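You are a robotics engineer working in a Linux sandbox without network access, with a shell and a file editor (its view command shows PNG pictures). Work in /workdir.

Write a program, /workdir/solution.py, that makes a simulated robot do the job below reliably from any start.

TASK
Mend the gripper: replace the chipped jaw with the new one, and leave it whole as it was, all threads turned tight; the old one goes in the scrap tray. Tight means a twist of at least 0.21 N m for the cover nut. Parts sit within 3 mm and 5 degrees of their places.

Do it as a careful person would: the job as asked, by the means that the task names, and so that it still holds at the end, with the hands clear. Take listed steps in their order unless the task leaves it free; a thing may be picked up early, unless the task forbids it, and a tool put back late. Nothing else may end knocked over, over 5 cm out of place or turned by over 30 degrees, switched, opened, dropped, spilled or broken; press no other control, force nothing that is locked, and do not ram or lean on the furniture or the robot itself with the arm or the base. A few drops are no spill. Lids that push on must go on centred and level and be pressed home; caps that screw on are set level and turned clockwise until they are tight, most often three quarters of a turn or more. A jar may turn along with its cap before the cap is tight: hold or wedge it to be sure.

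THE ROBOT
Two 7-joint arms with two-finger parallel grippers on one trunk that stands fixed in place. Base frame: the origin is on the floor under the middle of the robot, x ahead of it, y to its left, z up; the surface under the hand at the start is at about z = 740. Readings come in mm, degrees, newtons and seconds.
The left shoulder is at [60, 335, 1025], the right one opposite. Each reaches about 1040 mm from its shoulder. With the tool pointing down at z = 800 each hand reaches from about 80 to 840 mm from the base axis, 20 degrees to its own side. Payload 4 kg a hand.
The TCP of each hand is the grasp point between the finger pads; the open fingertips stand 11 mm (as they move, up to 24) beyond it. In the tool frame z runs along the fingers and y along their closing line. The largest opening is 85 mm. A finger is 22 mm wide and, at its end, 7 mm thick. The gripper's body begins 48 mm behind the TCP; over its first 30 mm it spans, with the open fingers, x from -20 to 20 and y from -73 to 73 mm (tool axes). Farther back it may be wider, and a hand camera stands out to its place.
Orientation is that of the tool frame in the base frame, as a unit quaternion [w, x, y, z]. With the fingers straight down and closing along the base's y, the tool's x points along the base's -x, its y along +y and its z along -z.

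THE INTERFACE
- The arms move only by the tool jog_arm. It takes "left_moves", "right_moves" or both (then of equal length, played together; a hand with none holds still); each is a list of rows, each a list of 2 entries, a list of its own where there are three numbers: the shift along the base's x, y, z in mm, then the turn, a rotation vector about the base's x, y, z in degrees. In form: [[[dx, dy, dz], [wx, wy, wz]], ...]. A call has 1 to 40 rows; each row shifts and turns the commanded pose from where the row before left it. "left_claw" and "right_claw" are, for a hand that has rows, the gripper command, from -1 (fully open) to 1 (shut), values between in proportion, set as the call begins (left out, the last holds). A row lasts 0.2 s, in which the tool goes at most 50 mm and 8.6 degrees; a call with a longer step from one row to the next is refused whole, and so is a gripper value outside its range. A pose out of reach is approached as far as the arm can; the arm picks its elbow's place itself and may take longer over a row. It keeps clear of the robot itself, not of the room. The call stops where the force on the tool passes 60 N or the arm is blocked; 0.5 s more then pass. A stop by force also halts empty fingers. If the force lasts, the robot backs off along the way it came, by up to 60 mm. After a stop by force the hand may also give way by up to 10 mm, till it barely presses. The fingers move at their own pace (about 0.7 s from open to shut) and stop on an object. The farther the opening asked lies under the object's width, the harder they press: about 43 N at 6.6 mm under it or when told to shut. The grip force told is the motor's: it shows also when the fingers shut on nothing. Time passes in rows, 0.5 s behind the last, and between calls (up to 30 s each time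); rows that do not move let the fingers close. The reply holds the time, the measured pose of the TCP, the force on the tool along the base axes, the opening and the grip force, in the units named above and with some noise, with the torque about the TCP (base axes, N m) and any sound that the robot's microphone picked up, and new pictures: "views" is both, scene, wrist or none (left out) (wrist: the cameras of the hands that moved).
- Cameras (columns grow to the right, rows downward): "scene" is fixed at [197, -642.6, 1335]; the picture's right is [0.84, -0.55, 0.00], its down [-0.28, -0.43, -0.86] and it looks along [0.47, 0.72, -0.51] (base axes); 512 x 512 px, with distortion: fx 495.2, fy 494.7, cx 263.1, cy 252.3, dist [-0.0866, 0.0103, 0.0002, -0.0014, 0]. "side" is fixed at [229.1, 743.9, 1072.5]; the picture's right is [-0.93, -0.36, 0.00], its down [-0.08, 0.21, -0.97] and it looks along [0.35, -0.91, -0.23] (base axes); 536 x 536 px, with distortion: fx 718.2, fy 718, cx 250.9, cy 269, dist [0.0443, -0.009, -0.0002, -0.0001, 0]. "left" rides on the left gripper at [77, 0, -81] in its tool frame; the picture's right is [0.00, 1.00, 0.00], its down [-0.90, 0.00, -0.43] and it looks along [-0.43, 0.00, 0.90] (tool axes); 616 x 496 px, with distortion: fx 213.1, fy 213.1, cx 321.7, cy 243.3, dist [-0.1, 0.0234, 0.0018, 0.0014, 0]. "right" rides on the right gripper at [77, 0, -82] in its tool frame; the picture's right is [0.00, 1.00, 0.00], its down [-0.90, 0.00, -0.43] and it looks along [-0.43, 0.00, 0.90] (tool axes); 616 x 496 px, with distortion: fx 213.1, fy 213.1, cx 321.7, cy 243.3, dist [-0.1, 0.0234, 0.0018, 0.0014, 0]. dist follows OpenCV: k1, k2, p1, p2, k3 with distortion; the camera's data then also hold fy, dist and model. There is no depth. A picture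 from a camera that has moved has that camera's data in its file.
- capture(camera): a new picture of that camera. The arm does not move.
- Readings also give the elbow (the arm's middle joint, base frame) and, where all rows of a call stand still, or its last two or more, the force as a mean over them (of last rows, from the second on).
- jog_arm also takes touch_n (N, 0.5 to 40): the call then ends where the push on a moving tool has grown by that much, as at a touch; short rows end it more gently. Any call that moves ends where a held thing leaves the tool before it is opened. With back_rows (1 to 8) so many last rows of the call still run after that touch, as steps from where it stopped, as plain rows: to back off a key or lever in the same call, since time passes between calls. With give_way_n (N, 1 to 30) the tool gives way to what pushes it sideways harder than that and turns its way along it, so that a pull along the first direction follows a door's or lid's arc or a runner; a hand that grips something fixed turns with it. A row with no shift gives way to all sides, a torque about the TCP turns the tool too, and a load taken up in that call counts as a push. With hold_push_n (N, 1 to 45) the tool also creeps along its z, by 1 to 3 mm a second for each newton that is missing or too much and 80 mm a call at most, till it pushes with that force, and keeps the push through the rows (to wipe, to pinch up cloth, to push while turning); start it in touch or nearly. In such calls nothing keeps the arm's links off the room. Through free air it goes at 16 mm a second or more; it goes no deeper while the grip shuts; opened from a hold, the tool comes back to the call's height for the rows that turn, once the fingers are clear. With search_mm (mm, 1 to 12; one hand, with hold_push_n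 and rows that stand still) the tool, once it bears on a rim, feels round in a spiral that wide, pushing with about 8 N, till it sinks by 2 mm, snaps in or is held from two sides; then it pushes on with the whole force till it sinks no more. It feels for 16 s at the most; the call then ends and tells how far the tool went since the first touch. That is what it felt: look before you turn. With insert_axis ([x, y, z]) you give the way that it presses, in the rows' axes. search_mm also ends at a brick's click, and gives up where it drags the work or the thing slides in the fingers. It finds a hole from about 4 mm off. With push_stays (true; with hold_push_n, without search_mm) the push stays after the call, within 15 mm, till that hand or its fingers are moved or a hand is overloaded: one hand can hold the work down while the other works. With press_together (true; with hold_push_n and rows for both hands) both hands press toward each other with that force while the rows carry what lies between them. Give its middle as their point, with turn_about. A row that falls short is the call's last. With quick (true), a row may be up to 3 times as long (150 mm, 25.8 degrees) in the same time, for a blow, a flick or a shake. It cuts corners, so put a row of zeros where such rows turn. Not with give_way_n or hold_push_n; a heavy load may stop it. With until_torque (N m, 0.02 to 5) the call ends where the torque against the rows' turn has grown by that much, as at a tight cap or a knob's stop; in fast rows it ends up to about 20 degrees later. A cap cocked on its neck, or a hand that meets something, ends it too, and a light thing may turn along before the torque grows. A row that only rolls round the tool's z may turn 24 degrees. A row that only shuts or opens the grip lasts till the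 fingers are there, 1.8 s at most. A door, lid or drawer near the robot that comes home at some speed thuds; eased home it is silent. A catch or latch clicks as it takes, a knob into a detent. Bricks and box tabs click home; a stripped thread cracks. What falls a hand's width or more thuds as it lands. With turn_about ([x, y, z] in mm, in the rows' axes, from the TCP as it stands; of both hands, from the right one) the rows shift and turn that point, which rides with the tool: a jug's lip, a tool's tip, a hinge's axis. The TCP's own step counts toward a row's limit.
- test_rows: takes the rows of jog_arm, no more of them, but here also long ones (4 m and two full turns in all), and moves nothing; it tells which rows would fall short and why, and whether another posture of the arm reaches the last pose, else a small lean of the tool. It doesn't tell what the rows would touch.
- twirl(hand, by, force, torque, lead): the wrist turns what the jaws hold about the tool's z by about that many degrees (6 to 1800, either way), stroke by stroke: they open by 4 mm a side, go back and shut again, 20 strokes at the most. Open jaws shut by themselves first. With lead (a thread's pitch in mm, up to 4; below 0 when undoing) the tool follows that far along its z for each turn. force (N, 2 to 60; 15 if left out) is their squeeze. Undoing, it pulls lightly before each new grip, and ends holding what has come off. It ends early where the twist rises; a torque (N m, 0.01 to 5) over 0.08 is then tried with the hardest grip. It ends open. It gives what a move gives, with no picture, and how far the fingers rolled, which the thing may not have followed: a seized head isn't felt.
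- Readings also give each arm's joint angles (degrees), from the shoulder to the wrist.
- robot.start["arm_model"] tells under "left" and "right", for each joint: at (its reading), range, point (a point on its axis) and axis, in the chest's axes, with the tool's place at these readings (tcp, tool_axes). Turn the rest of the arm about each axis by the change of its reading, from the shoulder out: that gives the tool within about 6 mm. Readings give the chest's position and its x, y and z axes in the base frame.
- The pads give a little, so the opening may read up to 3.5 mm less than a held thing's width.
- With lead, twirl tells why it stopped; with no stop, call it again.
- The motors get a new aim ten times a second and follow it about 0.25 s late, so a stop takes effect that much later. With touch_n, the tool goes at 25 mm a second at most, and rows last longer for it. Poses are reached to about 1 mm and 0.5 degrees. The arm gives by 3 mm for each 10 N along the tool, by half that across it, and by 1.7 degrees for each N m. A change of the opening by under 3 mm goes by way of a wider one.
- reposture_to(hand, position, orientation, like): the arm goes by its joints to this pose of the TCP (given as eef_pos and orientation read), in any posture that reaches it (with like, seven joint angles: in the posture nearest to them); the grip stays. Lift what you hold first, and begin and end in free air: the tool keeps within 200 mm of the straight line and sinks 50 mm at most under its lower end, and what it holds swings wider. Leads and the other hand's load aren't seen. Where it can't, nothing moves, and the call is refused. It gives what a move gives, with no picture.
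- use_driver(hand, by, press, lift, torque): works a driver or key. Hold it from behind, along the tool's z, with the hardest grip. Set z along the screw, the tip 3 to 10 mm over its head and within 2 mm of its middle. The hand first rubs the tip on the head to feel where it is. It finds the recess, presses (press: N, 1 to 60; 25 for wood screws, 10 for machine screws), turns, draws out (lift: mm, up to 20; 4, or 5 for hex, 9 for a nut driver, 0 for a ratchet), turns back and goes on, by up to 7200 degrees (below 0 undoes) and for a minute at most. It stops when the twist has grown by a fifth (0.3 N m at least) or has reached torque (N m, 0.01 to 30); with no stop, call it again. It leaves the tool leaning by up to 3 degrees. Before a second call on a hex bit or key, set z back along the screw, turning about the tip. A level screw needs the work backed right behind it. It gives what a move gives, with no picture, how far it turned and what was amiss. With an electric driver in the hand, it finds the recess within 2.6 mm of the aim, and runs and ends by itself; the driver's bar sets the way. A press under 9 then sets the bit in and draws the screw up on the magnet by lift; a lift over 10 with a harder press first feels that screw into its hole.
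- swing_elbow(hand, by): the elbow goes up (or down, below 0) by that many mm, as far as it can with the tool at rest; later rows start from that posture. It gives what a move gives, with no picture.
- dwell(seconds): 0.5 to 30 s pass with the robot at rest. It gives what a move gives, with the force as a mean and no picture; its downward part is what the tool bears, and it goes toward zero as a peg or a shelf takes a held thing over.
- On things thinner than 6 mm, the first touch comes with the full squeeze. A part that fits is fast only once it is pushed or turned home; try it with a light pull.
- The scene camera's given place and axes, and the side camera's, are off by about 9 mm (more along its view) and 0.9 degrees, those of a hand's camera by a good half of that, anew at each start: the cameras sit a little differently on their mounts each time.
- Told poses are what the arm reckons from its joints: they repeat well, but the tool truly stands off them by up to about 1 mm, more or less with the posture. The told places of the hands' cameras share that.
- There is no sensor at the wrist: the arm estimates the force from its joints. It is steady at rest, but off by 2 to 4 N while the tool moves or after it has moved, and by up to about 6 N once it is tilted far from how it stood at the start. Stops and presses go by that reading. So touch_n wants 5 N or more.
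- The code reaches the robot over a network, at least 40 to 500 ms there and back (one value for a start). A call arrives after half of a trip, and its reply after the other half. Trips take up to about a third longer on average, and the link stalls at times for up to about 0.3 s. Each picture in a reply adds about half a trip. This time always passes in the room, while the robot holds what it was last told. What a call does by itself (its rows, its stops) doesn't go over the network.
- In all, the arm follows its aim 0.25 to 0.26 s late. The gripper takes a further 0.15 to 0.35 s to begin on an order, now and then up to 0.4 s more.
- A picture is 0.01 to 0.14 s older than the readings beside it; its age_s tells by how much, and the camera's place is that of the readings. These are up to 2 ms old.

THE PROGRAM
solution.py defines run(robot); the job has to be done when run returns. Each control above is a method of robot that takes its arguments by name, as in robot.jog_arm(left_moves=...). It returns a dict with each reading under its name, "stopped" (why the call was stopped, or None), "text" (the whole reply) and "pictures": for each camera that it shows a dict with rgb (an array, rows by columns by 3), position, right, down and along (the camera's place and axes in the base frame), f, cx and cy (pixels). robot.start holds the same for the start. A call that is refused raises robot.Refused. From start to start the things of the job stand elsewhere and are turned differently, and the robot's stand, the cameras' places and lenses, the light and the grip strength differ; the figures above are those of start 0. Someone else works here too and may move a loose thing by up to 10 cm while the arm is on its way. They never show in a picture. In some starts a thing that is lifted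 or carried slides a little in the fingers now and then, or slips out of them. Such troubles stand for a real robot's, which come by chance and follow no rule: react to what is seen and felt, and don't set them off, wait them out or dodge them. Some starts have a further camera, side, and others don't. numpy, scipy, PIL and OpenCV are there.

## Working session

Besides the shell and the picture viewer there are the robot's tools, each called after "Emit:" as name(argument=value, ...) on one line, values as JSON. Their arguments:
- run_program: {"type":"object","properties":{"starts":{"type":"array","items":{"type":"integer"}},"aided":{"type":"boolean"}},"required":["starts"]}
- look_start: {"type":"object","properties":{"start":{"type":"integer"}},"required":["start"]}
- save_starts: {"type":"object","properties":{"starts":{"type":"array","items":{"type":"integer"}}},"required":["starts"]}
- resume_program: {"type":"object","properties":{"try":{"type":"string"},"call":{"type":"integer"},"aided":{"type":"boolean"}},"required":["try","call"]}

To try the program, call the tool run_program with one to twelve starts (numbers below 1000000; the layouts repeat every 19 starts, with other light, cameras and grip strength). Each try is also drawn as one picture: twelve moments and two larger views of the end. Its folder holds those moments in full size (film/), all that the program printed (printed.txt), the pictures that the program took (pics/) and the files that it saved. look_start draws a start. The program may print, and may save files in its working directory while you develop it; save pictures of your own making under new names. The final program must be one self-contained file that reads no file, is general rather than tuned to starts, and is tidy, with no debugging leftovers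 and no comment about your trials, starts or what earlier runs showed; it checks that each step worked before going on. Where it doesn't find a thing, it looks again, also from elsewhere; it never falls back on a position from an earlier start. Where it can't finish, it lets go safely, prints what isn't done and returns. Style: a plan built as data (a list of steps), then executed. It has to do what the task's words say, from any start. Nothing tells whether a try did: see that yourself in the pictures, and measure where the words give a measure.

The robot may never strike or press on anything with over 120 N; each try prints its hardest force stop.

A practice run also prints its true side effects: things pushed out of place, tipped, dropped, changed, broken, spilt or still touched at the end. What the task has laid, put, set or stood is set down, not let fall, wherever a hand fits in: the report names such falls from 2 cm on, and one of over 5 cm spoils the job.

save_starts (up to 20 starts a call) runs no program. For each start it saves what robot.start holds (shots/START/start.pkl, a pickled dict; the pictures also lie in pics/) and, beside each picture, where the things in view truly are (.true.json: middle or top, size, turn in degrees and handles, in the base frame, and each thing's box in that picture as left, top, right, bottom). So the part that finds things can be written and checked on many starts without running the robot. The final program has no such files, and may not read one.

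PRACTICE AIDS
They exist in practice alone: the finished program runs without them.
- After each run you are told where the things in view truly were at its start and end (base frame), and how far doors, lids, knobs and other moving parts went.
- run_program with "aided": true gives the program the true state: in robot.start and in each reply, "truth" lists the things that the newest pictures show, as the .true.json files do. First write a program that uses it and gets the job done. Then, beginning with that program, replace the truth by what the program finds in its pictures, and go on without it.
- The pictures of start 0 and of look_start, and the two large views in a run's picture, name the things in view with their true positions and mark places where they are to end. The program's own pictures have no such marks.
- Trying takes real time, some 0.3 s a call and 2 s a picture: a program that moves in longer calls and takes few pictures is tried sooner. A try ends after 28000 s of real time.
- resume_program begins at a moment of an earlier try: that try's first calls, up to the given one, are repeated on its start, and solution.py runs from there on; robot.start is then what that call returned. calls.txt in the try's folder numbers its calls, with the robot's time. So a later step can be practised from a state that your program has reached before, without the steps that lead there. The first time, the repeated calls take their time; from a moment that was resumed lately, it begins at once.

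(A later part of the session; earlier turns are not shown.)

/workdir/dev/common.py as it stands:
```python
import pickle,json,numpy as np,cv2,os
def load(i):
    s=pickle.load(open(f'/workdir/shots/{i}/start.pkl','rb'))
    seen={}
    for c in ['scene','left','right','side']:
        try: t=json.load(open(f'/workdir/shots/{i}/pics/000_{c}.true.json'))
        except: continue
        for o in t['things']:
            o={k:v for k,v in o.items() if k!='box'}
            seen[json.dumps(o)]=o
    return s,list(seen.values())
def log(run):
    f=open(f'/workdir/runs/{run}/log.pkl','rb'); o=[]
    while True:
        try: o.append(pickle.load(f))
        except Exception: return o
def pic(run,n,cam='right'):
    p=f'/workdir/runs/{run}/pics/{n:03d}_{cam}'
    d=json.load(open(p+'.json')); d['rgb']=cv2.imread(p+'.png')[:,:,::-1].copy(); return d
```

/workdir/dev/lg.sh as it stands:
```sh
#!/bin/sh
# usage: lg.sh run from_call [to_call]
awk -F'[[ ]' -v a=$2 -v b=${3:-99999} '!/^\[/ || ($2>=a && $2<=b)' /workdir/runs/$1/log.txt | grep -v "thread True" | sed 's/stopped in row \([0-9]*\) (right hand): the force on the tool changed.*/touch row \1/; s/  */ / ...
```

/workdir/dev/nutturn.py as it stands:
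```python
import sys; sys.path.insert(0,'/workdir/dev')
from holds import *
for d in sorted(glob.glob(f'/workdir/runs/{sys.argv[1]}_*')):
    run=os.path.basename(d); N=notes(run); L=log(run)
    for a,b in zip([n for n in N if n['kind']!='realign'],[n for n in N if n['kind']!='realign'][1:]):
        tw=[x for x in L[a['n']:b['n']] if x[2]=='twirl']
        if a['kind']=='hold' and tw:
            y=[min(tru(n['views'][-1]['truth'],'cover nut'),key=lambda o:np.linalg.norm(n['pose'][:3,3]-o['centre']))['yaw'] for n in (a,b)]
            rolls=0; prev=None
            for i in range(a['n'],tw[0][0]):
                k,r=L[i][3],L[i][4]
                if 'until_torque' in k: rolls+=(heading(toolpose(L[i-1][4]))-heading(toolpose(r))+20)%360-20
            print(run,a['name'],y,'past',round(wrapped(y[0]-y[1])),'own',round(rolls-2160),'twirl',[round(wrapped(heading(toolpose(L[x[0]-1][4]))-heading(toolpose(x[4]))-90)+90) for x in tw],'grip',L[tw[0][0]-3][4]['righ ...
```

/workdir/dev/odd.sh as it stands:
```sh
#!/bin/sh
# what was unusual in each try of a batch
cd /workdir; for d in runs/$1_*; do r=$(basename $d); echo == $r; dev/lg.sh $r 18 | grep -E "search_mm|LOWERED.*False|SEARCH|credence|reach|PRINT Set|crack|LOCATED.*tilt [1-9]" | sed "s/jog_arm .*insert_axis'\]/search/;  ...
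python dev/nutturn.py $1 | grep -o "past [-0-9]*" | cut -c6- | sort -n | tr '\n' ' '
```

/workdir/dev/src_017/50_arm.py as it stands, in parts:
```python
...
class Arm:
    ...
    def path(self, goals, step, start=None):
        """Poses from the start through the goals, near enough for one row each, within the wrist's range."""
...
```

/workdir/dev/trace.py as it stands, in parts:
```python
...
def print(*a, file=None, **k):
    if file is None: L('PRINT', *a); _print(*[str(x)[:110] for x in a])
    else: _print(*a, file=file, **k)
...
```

Emit:
run_program(starts=[40,41,42,43,44,45,46,47,48,49,50,51], aided=true)

```text
start 40: the program ran to its end; ended at 1362 s after 502 calls; force stops 0; side effects: none; picture: runs/018_start40/film.png
truly, at the start (base frame, mm): gripper jaw middle [590.0, -65.0, 829.0], turned 90.0 degrees; new jaw middle [727.0, -76.0, 777.0], turned -92.0 degrees; gripper cover middle [590.0, -100.0, 824.0], turned -90.0 degrees; cover nut middle [546.0, -100.0, 830.0], turned -90.0 degrees; cover nut middle [634.0, -100.0, 830.0], turned -90.0 degrees; chipped jaw middle [590.0, -135.0, 829.0], turned -90.0 degrees; scrap top [610.0, 200.0, 744.0], turned -90.0 degrees; scrap tray middle [610.0, 200.0, 757.0], turned -90.0 degrees
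truly, at the end (base frame, mm): gripper jaw middle [590.0, -65.0, 829.0], turned 90.0 degrees; new jaw middle [590.0, -135.0, 829.0], turned -90.0 degrees; drive wedge middle [590.0, -100.0, 802.0], turned -90.0 degrees; gripper cover middle [589.0, -100.0, 824.0], turned -90.0 degrees; cover nut middle [546.0, -100.0, 830.0], turned -104.0 degrees; cover nut middle [634.0, -100.0, 830.0], turned -104.0 degrees; chipped jaw middle [597.0, 176.0, 781.0], turned -120.0 degrees; scrap top [610.0, 200.0, 744.0], turned -90.0 degrees
The gripper is mended.

start 41: the program ran to its end; ended at 1192 s after 498 calls; force stops 0; side effects: none; picture: runs/018_start41/film.png
truly, at the start (base frame, mm): gripper jaw middle [590.0, -15.0, 829.0], turned 90.0 degrees; new jaw middle [621.0, -222.0, 777.0], turned 33.0 degrees; drive wedge middle [590.0, -50.0, 802.0], turned -90.0 degrees; gripper cover middle [590.0, -50.0, 824.0], turned -90.0 degrees; cover nut middle [546.0, -50.0, 830.0], turned -90.0 degrees; cover nut middle [634.0, -50.0, 830.0], turned -90.0 degrees; chipped jaw middle [590.0, -85.0, 829.0], turned -90.0 degrees; scrap top [610.0, 250.0, 744.0], turned -90.0 degrees; scrap tray middle [610.0, 250.0, 757.0], turned -90.0 degrees
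truly, at the end (base frame, mm): gripper jaw middle [590.0, -15.0, 829.0], turned 90.0 degrees; new jaw middle [590.0, -84.0, 829.0], turned -90.0 degrees; drive wedge middle [590.0, -50.0, 802.0], turned -90.0 degrees; gripper cover middle [591.0, -50.0, 824.0], turned -90.0 degrees; cover nut middle [546.0, -50.0, 830.0], turned -100.0 degrees; cover nut middle [634.0, -50.0, 830.0], turned -103.0 degrees; chipped jaw middle [598.0, 226.0, 781.0], turned -119.0 degrees; scrap top [610.0, 250.0, 744.0], turned -90.0 degrees
The gripper is mended.

start 42: the program ran to its end; ended at 1286 s after 502 calls; force stops 0; side effects: none; picture: runs/018_start42/film.png
truly, at the start (base frame, mm): gripper jaw middle [590.0, -15.0, 829.0], turned 90.0 degrees; new jaw middle [550.0, -406.0, 777.0], turned 89.0 degrees; gripper cover middle [590.0, -50.0, 824.0], turned -90.0 degrees; cover nut middle [546.0, -50.0, 830.0], turned -90.0 degrees; cover nut middle [634.0, -50.0, 830.0], turned -90.0 degrees; chipped jaw middle [590.0, -85.0, 829.0], turned -90.0 degrees; scrap top [610.0, 250.0, 744.0], turned -90.0 degrees; scrap tray middle [610.0, 250.0, 757.0], turned -90.0 degrees
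truly, at the end (base frame, mm): gripper jaw middle [590.0, -15.0, 829.0], turned 90.0 degrees; new jaw middle [590.0, -84.0, 829.0], turned -90.0 degrees; drive wedge middle [590.0, -50.0, 802.0], turned -90.0 degrees; gripper cover middle [590.0, -50.0, 824.0], turned -90.0 degrees; cover nut middle [546.0, -50.0, 830.0], turned -113.0 degrees; cover nut middle [634.0, -50.0, 830.0], turned -104.0 degrees; chipped jaw middle [598.0, 226.0, 781.0], turned -120.0 degrees; scrap top [610.0, 250.0, 744.0], turned -90.0 degrees
The gripper is mended.

start 43: the program ran to its end; ended at 1228 s after 502 calls; force stops 0; side effects: none; picture: runs/018_start43/film.png
truly, at the start (base frame, mm): gripper jaw middle [690.0, -165.0, 829.0], turned 90.0 degrees; new jaw middle [585.0, -99.0, 777.0], turned 7.0 degrees; gripper cover middle [690.0, -200.0, 824.0], turned -90.0 degrees; cover nut middle [646.0, -200.0, 830.0], turned -90.0 degrees; cover nut middle [734.0, -200.0, 830.0], turned -90.0 degrees; chipped jaw middle [690.0, -235.0, 829.0], turned -90.0 degrees; scrap top [710.0, 100.0, 744.0], turned -90.0 degrees; scrap tray middle [710.0, 100.0, 757.0], turned -90.0 degrees
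truly, at the end (base frame, mm): gripper jaw middle [690.0, -165.0, 829.0], turned 90.0 degrees; new jaw middle [690.0, -235.0, 829.0], turned -90.0 degrees; gripper cover middle [689.0, -200.0, 824.0], turned -90.0 degrees; cover nut middle [646.0, -200.0, 830.0], turned -116.0 degrees; cover nut middle [734.0, -200.0, 830.0], turned -108.0 degrees; chipped jaw middle [709.0, 100.0, 781.0], turned -150.0 degrees; scrap top [710.0, 100.0, 744.0], turned -90.0 degrees
The gripper is mended.

start 44: the program ran to its end; ended at 1182 s after 497 calls; force stops 0; side effects: none; picture: runs/018_start44/film.png
truly, at the start (base frame, mm): gripper jaw middle [640.0, -15.0, 829.0], turned 90.0 degrees; new jaw middle [535.0, -290.0, 777.0], turned 98.0 degrees; gripper cover middle [640.0, -50.0, 824.0], turned -90.0 degrees; cover nut middle [596.0, -50.0, 830.0], turned -90.0 degrees; cover nut middle [684.0, -50.0, 830.0], turned -90.0 degrees; chipped jaw middle [640.0, -85.0, 829.0], turned -90.0 degrees; scrap top [660.0, 250.0, 744.0], turned -90.0 degrees; scrap tray middle [660.0, 250.0, 757.0], turned -90.0 degrees
truly, at the end (base frame, mm): gripper jaw middle [640.0, -15.0, 829.0], turned 90.0 degrees; new jaw middle [640.0, -85.0, 829.0], turned -90.0 degrees; drive wedge middle [640.0, -50.0, 802.0], turned -90.0 degrees; gripper cover middle [640.0, -50.0, 824.0], turned -90.0 degrees; cover nut middle [596.0, -50.0, 830.0], turned -99.0 degrees; cover nut middle [684.0, -50.0, 830.0], turned -89.0 degrees; chipped jaw middle [650.0, 252.0, 781.0], turned -120.0 degrees; scrap top [660.0, 250.0, 744.0], turned -90.0 degrees
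The gripper is mended.

start 45: the program ran to its end; ended at 1312 s after 510 calls; force stops 0; side effects: none; picture: runs/018_start45/film.png
truly, at the start (base frame, mm): gripper jaw middle [590.0, -165.0, 829.0], turned 90.0 degrees; new jaw middle [378.0, -314.0, 777.0], turned 108.0 degrees; drive wedge middle [590.0, -200.0, 802.0], turned -90.0 degrees; gripper cover middle [590.0, -200.0, 824.0], turned -90.0 degrees; cover nut middle [546.0, -200.0, 830.0], turned -90.0 degrees; cover nut middle [634.0, -200.0, 830.0], turned -90.0 degrees; chipped jaw middle [590.0, -235.0, 829.0], turned -90.0 degrees; scrap top [610.0, 100.0, 744.0], turned -90.0 degrees; scrap tray middle [610.0, 100.0, 757.0], turned -90.0 degrees
truly, at the end (base frame, mm): gripper jaw middle [590.0, -165.0, 829.0], turned 90.0 degrees; new jaw middle [590.0, -235.0, 829.0], turned -90.0 degrees; drive wedge middle [590.0, -200.0, 802.0], turned -90.0 degrees; gripper cover middle [589.0, -200.0, 824.0], turned -90.0 degrees; cover nut middle [546.0, -200.0, 830.0], turned -109.0 degrees; cover nut middle [634.0, -200.0, 830.0], turned -115.0 degrees; chipped jaw middle [597.0, 98.0, 781.0], turned -90.0 degrees; scrap top [610.0, 100.0, 744.0], turned -90.0 degrees
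Setback: the arm stopped on its way (stopped in row 7 (right hand): the held thing left the tool; the commande
The gripper is mended.

start 46: the program ran to its end; ended at 1254 s after 497 calls; force stops 0; side effects: none; picture: runs/018_start46/film.png
truly, at the start (base frame, mm): gripper jaw middle [590.0, -15.0, 829.0], turned 90.0 degrees; new jaw middle [410.0, -67.0, 777.0], turned -50.0 degrees; gripper cover middle [590.0, -50.0, 824.0], turned -90.0 degrees; cover nut middle [546.0, -50.0, 830.0], turned -90.0 degrees; cover nut middle [634.0, -50.0, 830.0], turned -90.0 degrees; chipped jaw middle [590.0, -85.0, 829.0], turned -90.0 degrees; scrap top [610.0, 250.0, 744.0], turned -90.0 degrees; scrap tray middle [610.0, 250.0, 757.0], turned -90.0 degrees
truly, at the end (base frame, mm): gripper jaw middle [590.0, -15.0, 829.0], turned 90.0 degrees; new jaw middle [590.0, -85.0, 829.0], turned -90.0 degrees; drive wedge middle [590.0, -50.0, 802.0], turned -90.0 degrees; gripper cover middle [590.0, -50.0, 824.0], turned -90.0 degrees; cover nut middle [546.0, -50.0, 830.0], turned -114.0 degrees; cover nut middle [634.0, -50.0, 830.0], turned -116.0 degrees; chipped jaw middle [597.0, 224.0, 781.0], turned -120.0 degrees; scrap top [610.0, 250.0, 744.0], turned -90.0 degrees
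The gripper is mended.

start 47: the program ran to its end; ended at 1274 s after 508 calls; force stops 0; side effects: none; picture: runs/018_start47/film.png
truly, at the start (base frame, mm): gripper jaw middle [590.0, -115.0, 829.0], turned 90.0 degrees; new jaw middle [625.0, -392.0, 777.0], turned -9.0 degrees; gripper cover middle [590.0, -150.0, 824.0], turned -90.0 degrees; cover nut middle [546.0, -150.0, 830.0], turned -90.0 degrees; cover nut middle [634.0, -150.0, 830.0], turned -90.0 degrees; chipped jaw middle [590.0, -185.0, 829.0], turned -90.0 degrees; scrap top [610.0, 150.0, 744.0], turned -90.0 degrees; scrap tray middle [610.0, 150.0, 757.0], turned -90.0 degrees; leaflet middle [821.0, -205.0, 873.0], turned -91.0 degrees
truly, at the end (base frame, mm): gripper jaw middle [590.0, -115.0, 829.0], turned 90.0 degrees; new jaw middle [590.0, -186.0, 829.0], turned -90.0 degrees; drive wedge middle [590.0, -150.0, 802.0], turned -90.0 degrees; gripper cover middle [590.0, -149.0, 824.0], turned -90.0 degrees; cover nut middle [546.0, -150.0, 830.0], turned -113.0 degrees; cover nut middle [634.0, -150.0, 830.0], turned -104.0 degrees; chipped jaw middle [611.0, 151.0, 781.0], turned -120.0 degrees; scrap top [610.0, 150.0, 744.0], turned -90.0 degrees; leaflet middle [821.0, -205.0, 873.0], turned -91.0 degrees
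Setback: the arm stopped on its way (stopped in row 15 (right hand): the held thing left the tool; the command
The gripper is mended.

start 48: the program ran to its end; ended at 1289 s after 502 calls; force stops 0; side effects: none; picture: runs/018_start48/film.png
truly, at the start (base frame, mm): gripper jaw middle [590.0, -65.0, 829.0], turned 90.0 degrees; new jaw middle [595.0, -343.0, 777.0], turned 87.0 degrees; gripper cover middle [590.0, -100.0, 824.0], turned -90.0 degrees; cover nut middle [546.0, -100.0, 830.0], turned -90.0 degrees; cover nut middle [634.0, -100.0, 830.0], turned -90.0 degrees; chipped jaw middle [590.0, -135.0, 829.0], turned -90.0 degrees; scrap top [610.0, 200.0, 744.0], turned -90.0 degrees; scrap tray middle [610.0, 200.0, 757.0], turned -90.0 degrees
truly, at the end (base frame, mm): gripper jaw middle [590.0, -65.0, 829.0], turned 90.0 degrees; new jaw middle [590.0, -135.0, 829.0], turned -90.0 degrees; drive wedge middle [590.0, -100.0, 802.0], turned -90.0 degrees; gripper cover middle [590.0, -100.0, 824.0], turned -90.0 degrees; cover nut middle [546.0, -100.0, 830.0], turned -114.0 degrees; cover nut middle [634.0, -100.0, 830.0], turned -102.0 degrees; chipped jaw middle [598.0, 175.0, 781.0], turned -120.0 degrees; scrap top [610.0, 200.0, 744.0], turned -90.0 degrees
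The gripper is mended.

start 49: the program crashed; ended at 153 s after 97 calls; force stops 0; side effects: none; picture: runs/018_start49/film.png
truly, at the start (base frame, mm): gripper jaw middle [640.0, -165.0, 829.0], turned 90.0 degrees; new jaw middle [577.0, -412.0, 777.0], turned 138.0 degrees; gripper cover middle [640.0, -200.0, 824.0], turned -90.0 degrees; cover nut middle [596.0, -200.0, 830.0], turned -90.0 degrees; cover nut middle [684.0, -200.0, 830.0], turned -90.0 degrees; chipped jaw middle [640.0, -235.0, 829.0], turned -90.0 degrees; scrap top [660.0, 100.0, 744.0], turned -90.0 degrees; scrap tray middle [660.0, 100.0, 757.0], turned -90.0 degrees
truly, at the end (base frame, mm): gripper jaw middle [640.0, -165.0, 829.0], turned 90.0 degrees; new jaw middle [577.0, -412.0, 777.0], turned 138.0 degrees; gripper cover middle [640.0, -200.0, 824.0], turned -90.0 degrees; cover nut middle [596.0, -200.0, 830.0], turned -90.0 degrees; cover nut middle [684.0, -200.0, 830.0], turned -90.0 degrees; chipped jaw middle [640.0, -235.0, 829.0], turned -90.0 degrees; scrap top [660.0, 100.0, 744.0], turned -90.0 degrees; scrap tray middle [660.0, 100.0, 757.0], turned -90.0 degrees
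ck: the arm stopped on its way (out of reach).
Setback: the arm stopped on its way (out of reach).
Setback: the arm stopped on its way (out of reach).
Setback: the arm stopped on its way (out of reach).
Setback: the arm stopped on its way (out of reach).
Setback: the arm stopped on its way (out of reach).
Setback: the arm stopped on its way (out of reach).
Setback: the arm stopped on its way (out of reach).
Setback: the arm stopped on its way (out of reach).
Setback: the arm stopped on its way (out of reach).
Setback: the arm stopped on its way (out of reach).
Setback: the arm stopped on its way (out of reach).
Traceback (most recent call last):
  File "solution.py", line 1688, in run
    try: _run(D.robot)
         ~~~~^^^^^^^^^
  File "solution.py", line 1618, in run
    fitter.carry_out(PLAN[-1])
    ~~~~~~~~~~~~~~~~^^^^^^^^^^
  File "solution.py", line 1574, in carry_out
    if step.action(self, *step.arguments):
       ~~~~~~~~~~~^^^^^^^^^^^^^^^^^^^^^^^
  File "solution.py", line 1566, in withdraw
    self.bench.travel(self.arm.pointing((450, -300, 1050), 0, 0), 85)
    ~~~~~~~~~~~~~~~~~^^^^^^^^^^^^^^^^^^^^^^^^^^^^^^^^^^^^^^^^^^^^^^^^
  File "solution.py", line 1025, in travel
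    self.arm.go(*self.crossing(goal, max(self.arm.opening, opening)), goal, opening=opening)
                 ~~~~~~~~~~~~~^^^^^^^^^^^^^^^^^^^^^^^^^^^^^^^^^^^^^^
  File "solution.py", line 1019, in crossing
    if all(self.room(pose, opening) > 13 for pose in self.arm.path(ends, 15, start=ends[0])):
       ~~~^^^^^^^^^^^^^^^^^^^^^^^^^^^^^^^^^^^^^^^^^^^^^^^^^^^^^^^^^^^^^^^^^^^^^^^^^^^^^^^^^^
  File "solution.py", line 1019, in <genexpr>
    if all(self.room(pose, opening) > 13 for pose in self.arm.path(ends, 15, start=ends[0])):
           ~~~~~~~~~^^^^^^^^^^^^^^^
  File "solution.py", line 1013, in room
    return min(min(clearance(shape, pose, others), lowest(shape, pose) - self.z) for shape, pose in pieces)
  File "solution.py", line 1013, in <genexpr>
    return min(min(clearance(shape, pose, others), lowest(shape, pose) - self.z) for shape, pose in pieces)
                                                                         ^^^^^^
  File "solution.py", line 993, in z
    return self.where['housing'][2, 3]
           ~~~~~~~~~~^^^^^^^^^^^
KeyError: 'housing'

start 50: the program ran to its end; ended at 1259 s after 555 calls; force stops 0; side effects: none; picture: runs/018_start50/film.png
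truly, at the start (base frame, mm): gripper jaw middle [590.0, -65.0, 829.0], turned 90.0 degrees; new jaw middle [725.0, -26.0, 777.0], turned 96.0 degrees; drive wedge middle [590.0, -100.0, 802.0], turned -90.0 degrees; gripper cover middle [590.0, -100.0, 824.0], turned -90.0 degrees; cover nut middle [546.0, -100.0, 830.0], turned -90.0 degrees; cover nut middle [634.0, -100.0, 830.0], turned -90.0 degrees; chipped jaw middle [590.0, -135.0, 829.0], turned -90.0 degrees; scrap top [610.0, 200.0, 744.0], turned -90.0 degrees; scrap tray middle [610.0, 200.0, 757.0], turned -90.0 degrees
truly, at the end (base frame, mm): gripper jaw middle [590.0, -65.0, 829.0], turned 90.0 degrees; new jaw middle [590.0, -135.0, 829.0], turned -90.0 degrees; drive wedge middle [590.0, -100.0, 802.0], turned -90.0 degrees; gripper cover middle [590.0, -100.0, 824.0], turned -90.0 degrees; cover nut middle [546.0, -100.0, 830.0], turned -105.0 degrees; cover nut middle [634.0, -100.0, 830.0], turned -98.0 degrees; chipped jaw middle [599.0, 178.0, 781.0], turned -118.0 degrees; scrap top [610.0, 200.0, 744.0], turned -90.0 degrees
Setback: the arm stopped on its way (stopped in row 8 (right hand): the held thing left the tool; the commande
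Setback: the wedge slipped out of the fingers.
The gripper is mended.

start 51: the program ran to its end; ended at 1358 s after 502 calls; force stops 0; side effects: none; picture: runs/018_start51/film.png
truly, at the start (base frame, mm): gripper jaw middle [590.0, -15.0, 829.0], turned 90.0 degrees; new jaw middle [489.0, -208.0, 777.0], turned 10.0 degrees; gripper cover middle [590.0, -50.0, 824.0], turned -90.0 degrees; cover nut middle [546.0, -50.0, 830.0], turned -90.0 degrees; cover nut middle [634.0, -50.0, 830.0], turned -90.0 degrees; chipped jaw middle [590.0, -85.0, 829.0], turned -90.0 degrees; scrap top [610.0, 250.0, 744.0], turned -90.0 degrees; scrap tray middle [610.0, 250.0, 757.0], turned -90.0 degrees
truly, at the end (base frame, mm): gripper jaw middle [590.0, -15.0, 829.0], turned 90.0 degrees; new jaw middle [590.0, -86.0, 829.0], turned -90.0 degrees; drive wedge middle [590.0, -50.0, 802.0], turned -90.0 degrees; gripper cover middle [590.0, -50.0, 824.0], turned -90.0 degrees; cover nut middle [546.0, -50.0, 830.0], turned -116.0 degrees; cover nut middle [634.0, -50.0, 830.0], turned -113.0 degrees; chipped jaw middle [598.0, 226.0, 781.0], turned -120.0 degrees; scrap top [610.0, 250.0, 744.0], turned -90.0 degrees
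The gripper is mended.
```

```bash
cd /workdir; dev/lg.sh 018_start49 0 10 | cut -c1-250; python - <<'E'
import sys; sys.path.insert(0,'dev')
from common import *
L=log('018_start49')
for n,_,name,k,r in L[:12]+L[-2:]:
    if 'right_eef_pos' in r: print(n,name,[x for x in k if 'moves' in x],'R',r['right_eef_pos'],r['right_joint angles'],r['right_elbow'],'L',r['left_eef_pos'],r['left_joint angles'])
for n in (1,2,3,4,5,6): print(n,[l for l in L[n][4]['text'].split('\n') if 'reach' in l or 'short' in l])
print([ (j['range']) for j in L[0][4]['arm_model']['right']['joints']] if 'joints' in L[0][4]['arm_model']['right'] else L[0][4]['arm_model']['right'])
E
dev/odd.sh 018 8 2>&1 | grep -v "out of reach"
```

```text
[6] jog_arm ['right_claw'] [502.7, 10.3, 1050.1] F [-0.3, -0.8, 0.1] T [0.18, 0.14, -0.01] w 85.2 | None ['right hand out of reach, approached as far as the arm can: row 4 (row 4: joint 1 at its end (
[6] PRINT Setback: the arm stopped on its way (out of reach).
 File "solution.py", line 1688, in run
 try: _run(D.robot)
 ~~~~^^^^^^^^^
 File "solution.py", line 1618, in run
 fitter.carry_out(PLAN[-1])
 ~~~~~~~~~~~~~~~~^^^^^^^^^^
 File "solution.py", line 1574, in carry_out
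 if step.action(self, *step.arguments):
 ~~~~~~~~~~~^^^^^^^^^^^^^^^^^^^^^^^
 File "solution.py", line 1566, in withdraw
 self.bench.travel(self.arm.pointing((450, -300, 1050), 0, 0), 85)
 ~~~~~~~~~~~~~~~~~^^^^^^^^^^^^^^^^^^^^^^^^^^^^^^^^^^^^^^^^^^^^^^^^
 File "solution.py", line 1025, in travel
 self.arm.go(*self.crossing(goal, max(self.arm.opening, opening)), goal, opening=opening)
 ~~~~~~~~~~~~~^^^^^^^^^^^^^^^^^^^^^^^^^^^^^^^^^^^^^^
 File "solution.py", line 1019, in crossing
 if all(self.room(pose, opening) > 13 for pose in self.arm.path(ends, 15, start=ends[0])):
 ~~~^^^^^^^^^^^^^^^^^^^^^^^^^^^^^^^^^^^^^^^^^^^^^^^^^^^^^^^^^^^^^^^^^^^^^^^^^^^^^^^^^^
 File "solution.py", line 1019, in <genexpr>
 if all(self.room(pose, opening) > 13 for pose in self.arm.path(ends, 15, start=ends[0])):
 ~~~~~~~~~^^^^^^^^^^^^^^^
 File "solution.py", line 1013, in room
 return min(min(clearance(shape, pose, others), lowest(shape, pose) - self.z) for shape, pose in pieces)
 File "solution.py", line 1013, in <genexpr>
 return min(min(clearance(shape, pose, others), lowest(shape, pose) - self.z) for shape, pose in pieces)
 ^^^^^^
 File "solution.py", line 993, in z
 return self.where['housing'][2, 3]
 ~~~~~~~~~~^^^^^^^^^^^
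KeyError: 'housing'

0 start [] R [415.1, -350.7, 1079.5] [115.5, -38.3, 75.5, 95.2, 37.0, 94.8, 139.6] [179.0, -557.2, 1358.9] L [446.1, 113.2, 1115.6] [13.5, 19.5, -23.9, 71.7, 7.8, 90.4, 143.9]
1 jog_arm ['left_moves'] R [415.4, -350.4, 1079.4] [115.6, -38.3, 75.5, 95.2, 37.0, 94.8, 139.6] [180.3, -557.0, 1359.2] L [379.8, 500.5, 1099.4] [-24.0, 6.8, 4.9, 89.4, -0.6, 84.0, 131.6]
2 jog_arm ['right_moves'] R [477.1, -330.9, 1048.5] [110.8, -26.7, 85.7, 104.2, 35.2, 66.4, 96.9] [136.1, -497.0, 1404.0] L [379.6, 500.1, 1099.5] [-23.9, 6.7, 4.9, 89.4, -0.5, 84.0, 131.6]
4 jog_arm ['right_moves'] R [505.0, -133.3, 1048.6] [150.8, -32.0, 99.0, 93.2, 40.1, 69.6, 97.4] [256.1, -425.0, 1385.1] L [379.4, 500.3, 1099.6] [-23.9, 6.7, 4.9, 89.5, -0.5, 84.0, 131.7]
6 jog_arm ['right_moves'] R [502.7, 10.3, 1050.1] [175.3, -46.8, 93.6, 79.0, 55.8, 82.8, 92.2] [362.0, -342.9, 1317.1] L [379.8, 500.0, 1099.4] [-23.9, 6.7, 4.9, 89.4, -0.5, 84.0, 131.6]
7 jog_arm ['right_moves'] R [494.5, 3.7, 1091.2] [174.9, -44.0, 91.3, 75.0, 53.4, 87.4, 94.3] [348.0, -344.1, 1332.0] L [379.7, 500.0, 1099.4] [-23.9, 6.7, 4.9, 89.4, -0.5, 84.0, 131.6]
8 jog_arm ['right_moves'] R [477.1, -331.2, 1049.3] [116.6, -41.0, 73.6, 104.5, 50.7, 79.6, 81.0] [190.1, -568.0, 1346.1] L [379.9, 499.8, 1099.3] [-23.9, 6.7, 4.9, 89.4, -0.5, 84.0, 131.6]
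10 jog_arm ['right_moves'] R [505.1, -133.1, 1049.2] [151.1, -42.4, 86.0, 92.7, 52.1, 79.7, 87.5] [310.0, -455.2, 1340.1] L [379.8, 500.0, 1099.5] [-23.9, 6.7, 4.9, 89.4, -0.5, 84.0, 131.6]
96 jog_arm ['right_moves'] R [500.9, 9.2, 1049.4] [175.3, -48.1, 91.4, 79.4, 57.8, 84.4, 90.6] [369.0, -342.9, 1311.1] L [379.7, 500.4, 1099.4] [-24.0, 6.7, 4.9, 89.4, -0.5, 84.0, 131.7]
97 jog_arm ['right_moves'] R [492.2, 4.0, 1090.0] [175.2, -45.2, 89.4, 75.3, 55.4, 88.9, 92.7] [354.1, -343.1, 1326.1] L [379.7, 500.5, 1099.4] [-24.0, 6.7, 4.9, 89.4, -0.5, 84.0, 131.6]
1 []
2 []
3 []
4 []
5 []
6 ['right hand out of reach, approached as far as the arm can: row 4 (row 4: joint 1 at its end (1 is at the shoulder); short by 22.0 mm and 2.0 degrees)']
{'at': [115.53, -38.34, 75.48, 95.17, 37.03, 94.8, 139.61], 'range': [[-175.0, 175.0], [-126.0, 126.0], [-175.0, 175.0], [2.0, 145.0], [-175.0, 175.0], [-117.0, 117.0], [-175.0, 175.0]], 'point': [[60.0, -330.0, -128.4], [64.9, -327.7, 0.0], [126.8, -442.7, 165.0], [179.6, -556.8, 333.8], [334.8, -419.2, 355.2], [415.3, -351.0, 364.2], [415.2, -350.7, 196.7]], 'axis': [[0.0, 0.0, 1.0], [-0.9024, -0.4309, 0.0], [-0.2673, 0.5598, -0.7843], [-0.5534, 0.5771, 0.6005], [-0.7616, -0.6426, -0.0842], [-0.6449, 0.7642, 0.0006], [-0.0001, -0.0008, 1.0]], 'slides': [False, False, False, False, False, False, False], 'tcp': [415.2, -350.6, 54.7], 'tool_axes': [[-1.0, 0.004, 0.0], [0.004, 1.0, 0.0008], [0.0001, 0.0008, -1.0]]}
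== 018_start40
== 018_start41
[280] search [589.2, -96.5, 851.4] F [8.5, -4.0, 1.6] w 20.0 | None []
== 018_start42
[19] credence 0.12 [1, 2, 3] [ 884.9 -160.8 741.2] h-12.3 l0.0
[19] credence 0.00 [1, 2, 3] [768.8 138.6 740.1] h9.5 l0.0
== 018_start43
== 018_start44
[19] credence 0.38 [1, 2, 3] [ 156.6 -406.3 741.1] h180.0 l0.0
== 018_start45
[274] PRINT Setback: the arm stopped on its way (the held thing left the tool; the commanded pose is now the measured on
== 018_start46
== 018_start47
[191] PRINT Setback: the arm stopped on its way (the held thing left the tool; the commanded pose is now the measured on
== 018_start48
== 018_start49
== 018_start50
[298] PRINT Setback: the arm stopped on its way (the held thing left the tool; the commanded pose is now the measured on
[303] credence 0.14 [62, 63] [ 595.9 -107. 763.3] h106.3 l11.4
[303] SEARCH wedge [550.5 -19.4 911.6]
[315] LOCATED wedge [436.1 140.8 751.1] h171.0 l90.0 ERR [-0.3 1.2 -0.9] yaw -0.0 tilt 90
[323] PRINT Setback: the wedge slipped out of the fingers.
[328] LOCATED wedge [458. 154.2 751.1] h-174.4 l90.0 ERR [-0.2 1.3 -0.9] yaw -0.4 tilt 90
== 018_start51
34 34 35 35 35 36 36 36 36 36 36 37 38 38 38 39 39 39 40 42 42 45 
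```

View /workdir/runs/018_start49/film.png

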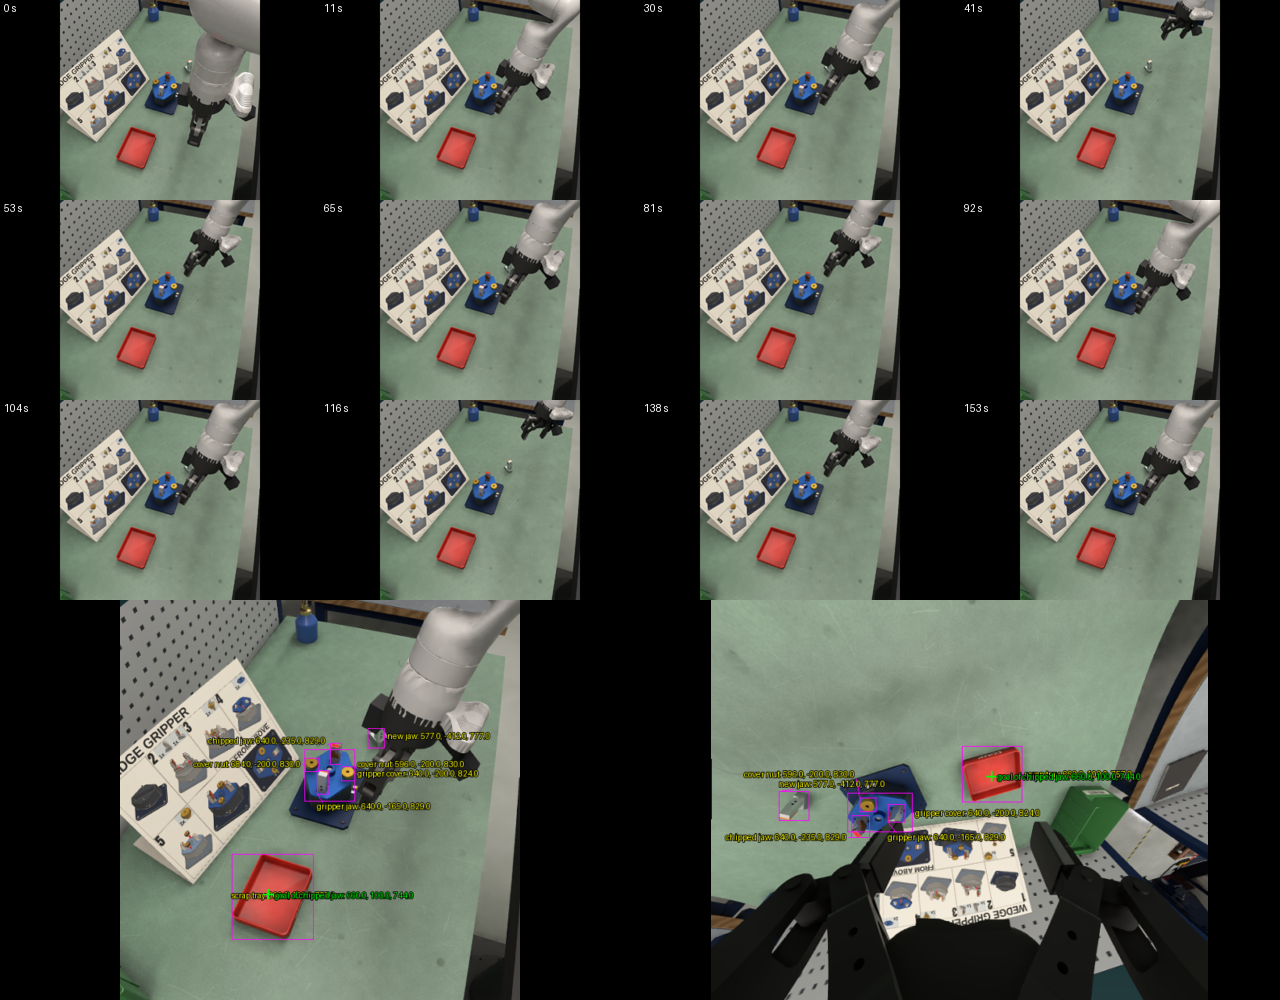

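```bash
cd /workdir && wc -l src/*.py && ls runs | tail -30
```

```text
  257 src/10_geometry.py
  149 src/20_parts.py
  217 src/30_vision.py
  216 src/40_search.py
  134 src/50_arm.py
  221 src/60_bench.py
  427 src/70_job.py
 1621 total
014_start13
014_start8
015_start0
015_start8
016_start0
016_start8
017_start18
017_start19
017_start20
017_start23
017_start24
017_start25
017_start26
017_start27
017_start29
017_start31
017_start34
017_start36
018_start40
018_start41
018_start42
018_start43
018_start44
018_start45
018_start46
018_start47
018_start48
018_start49
018_start50
018_start51
```

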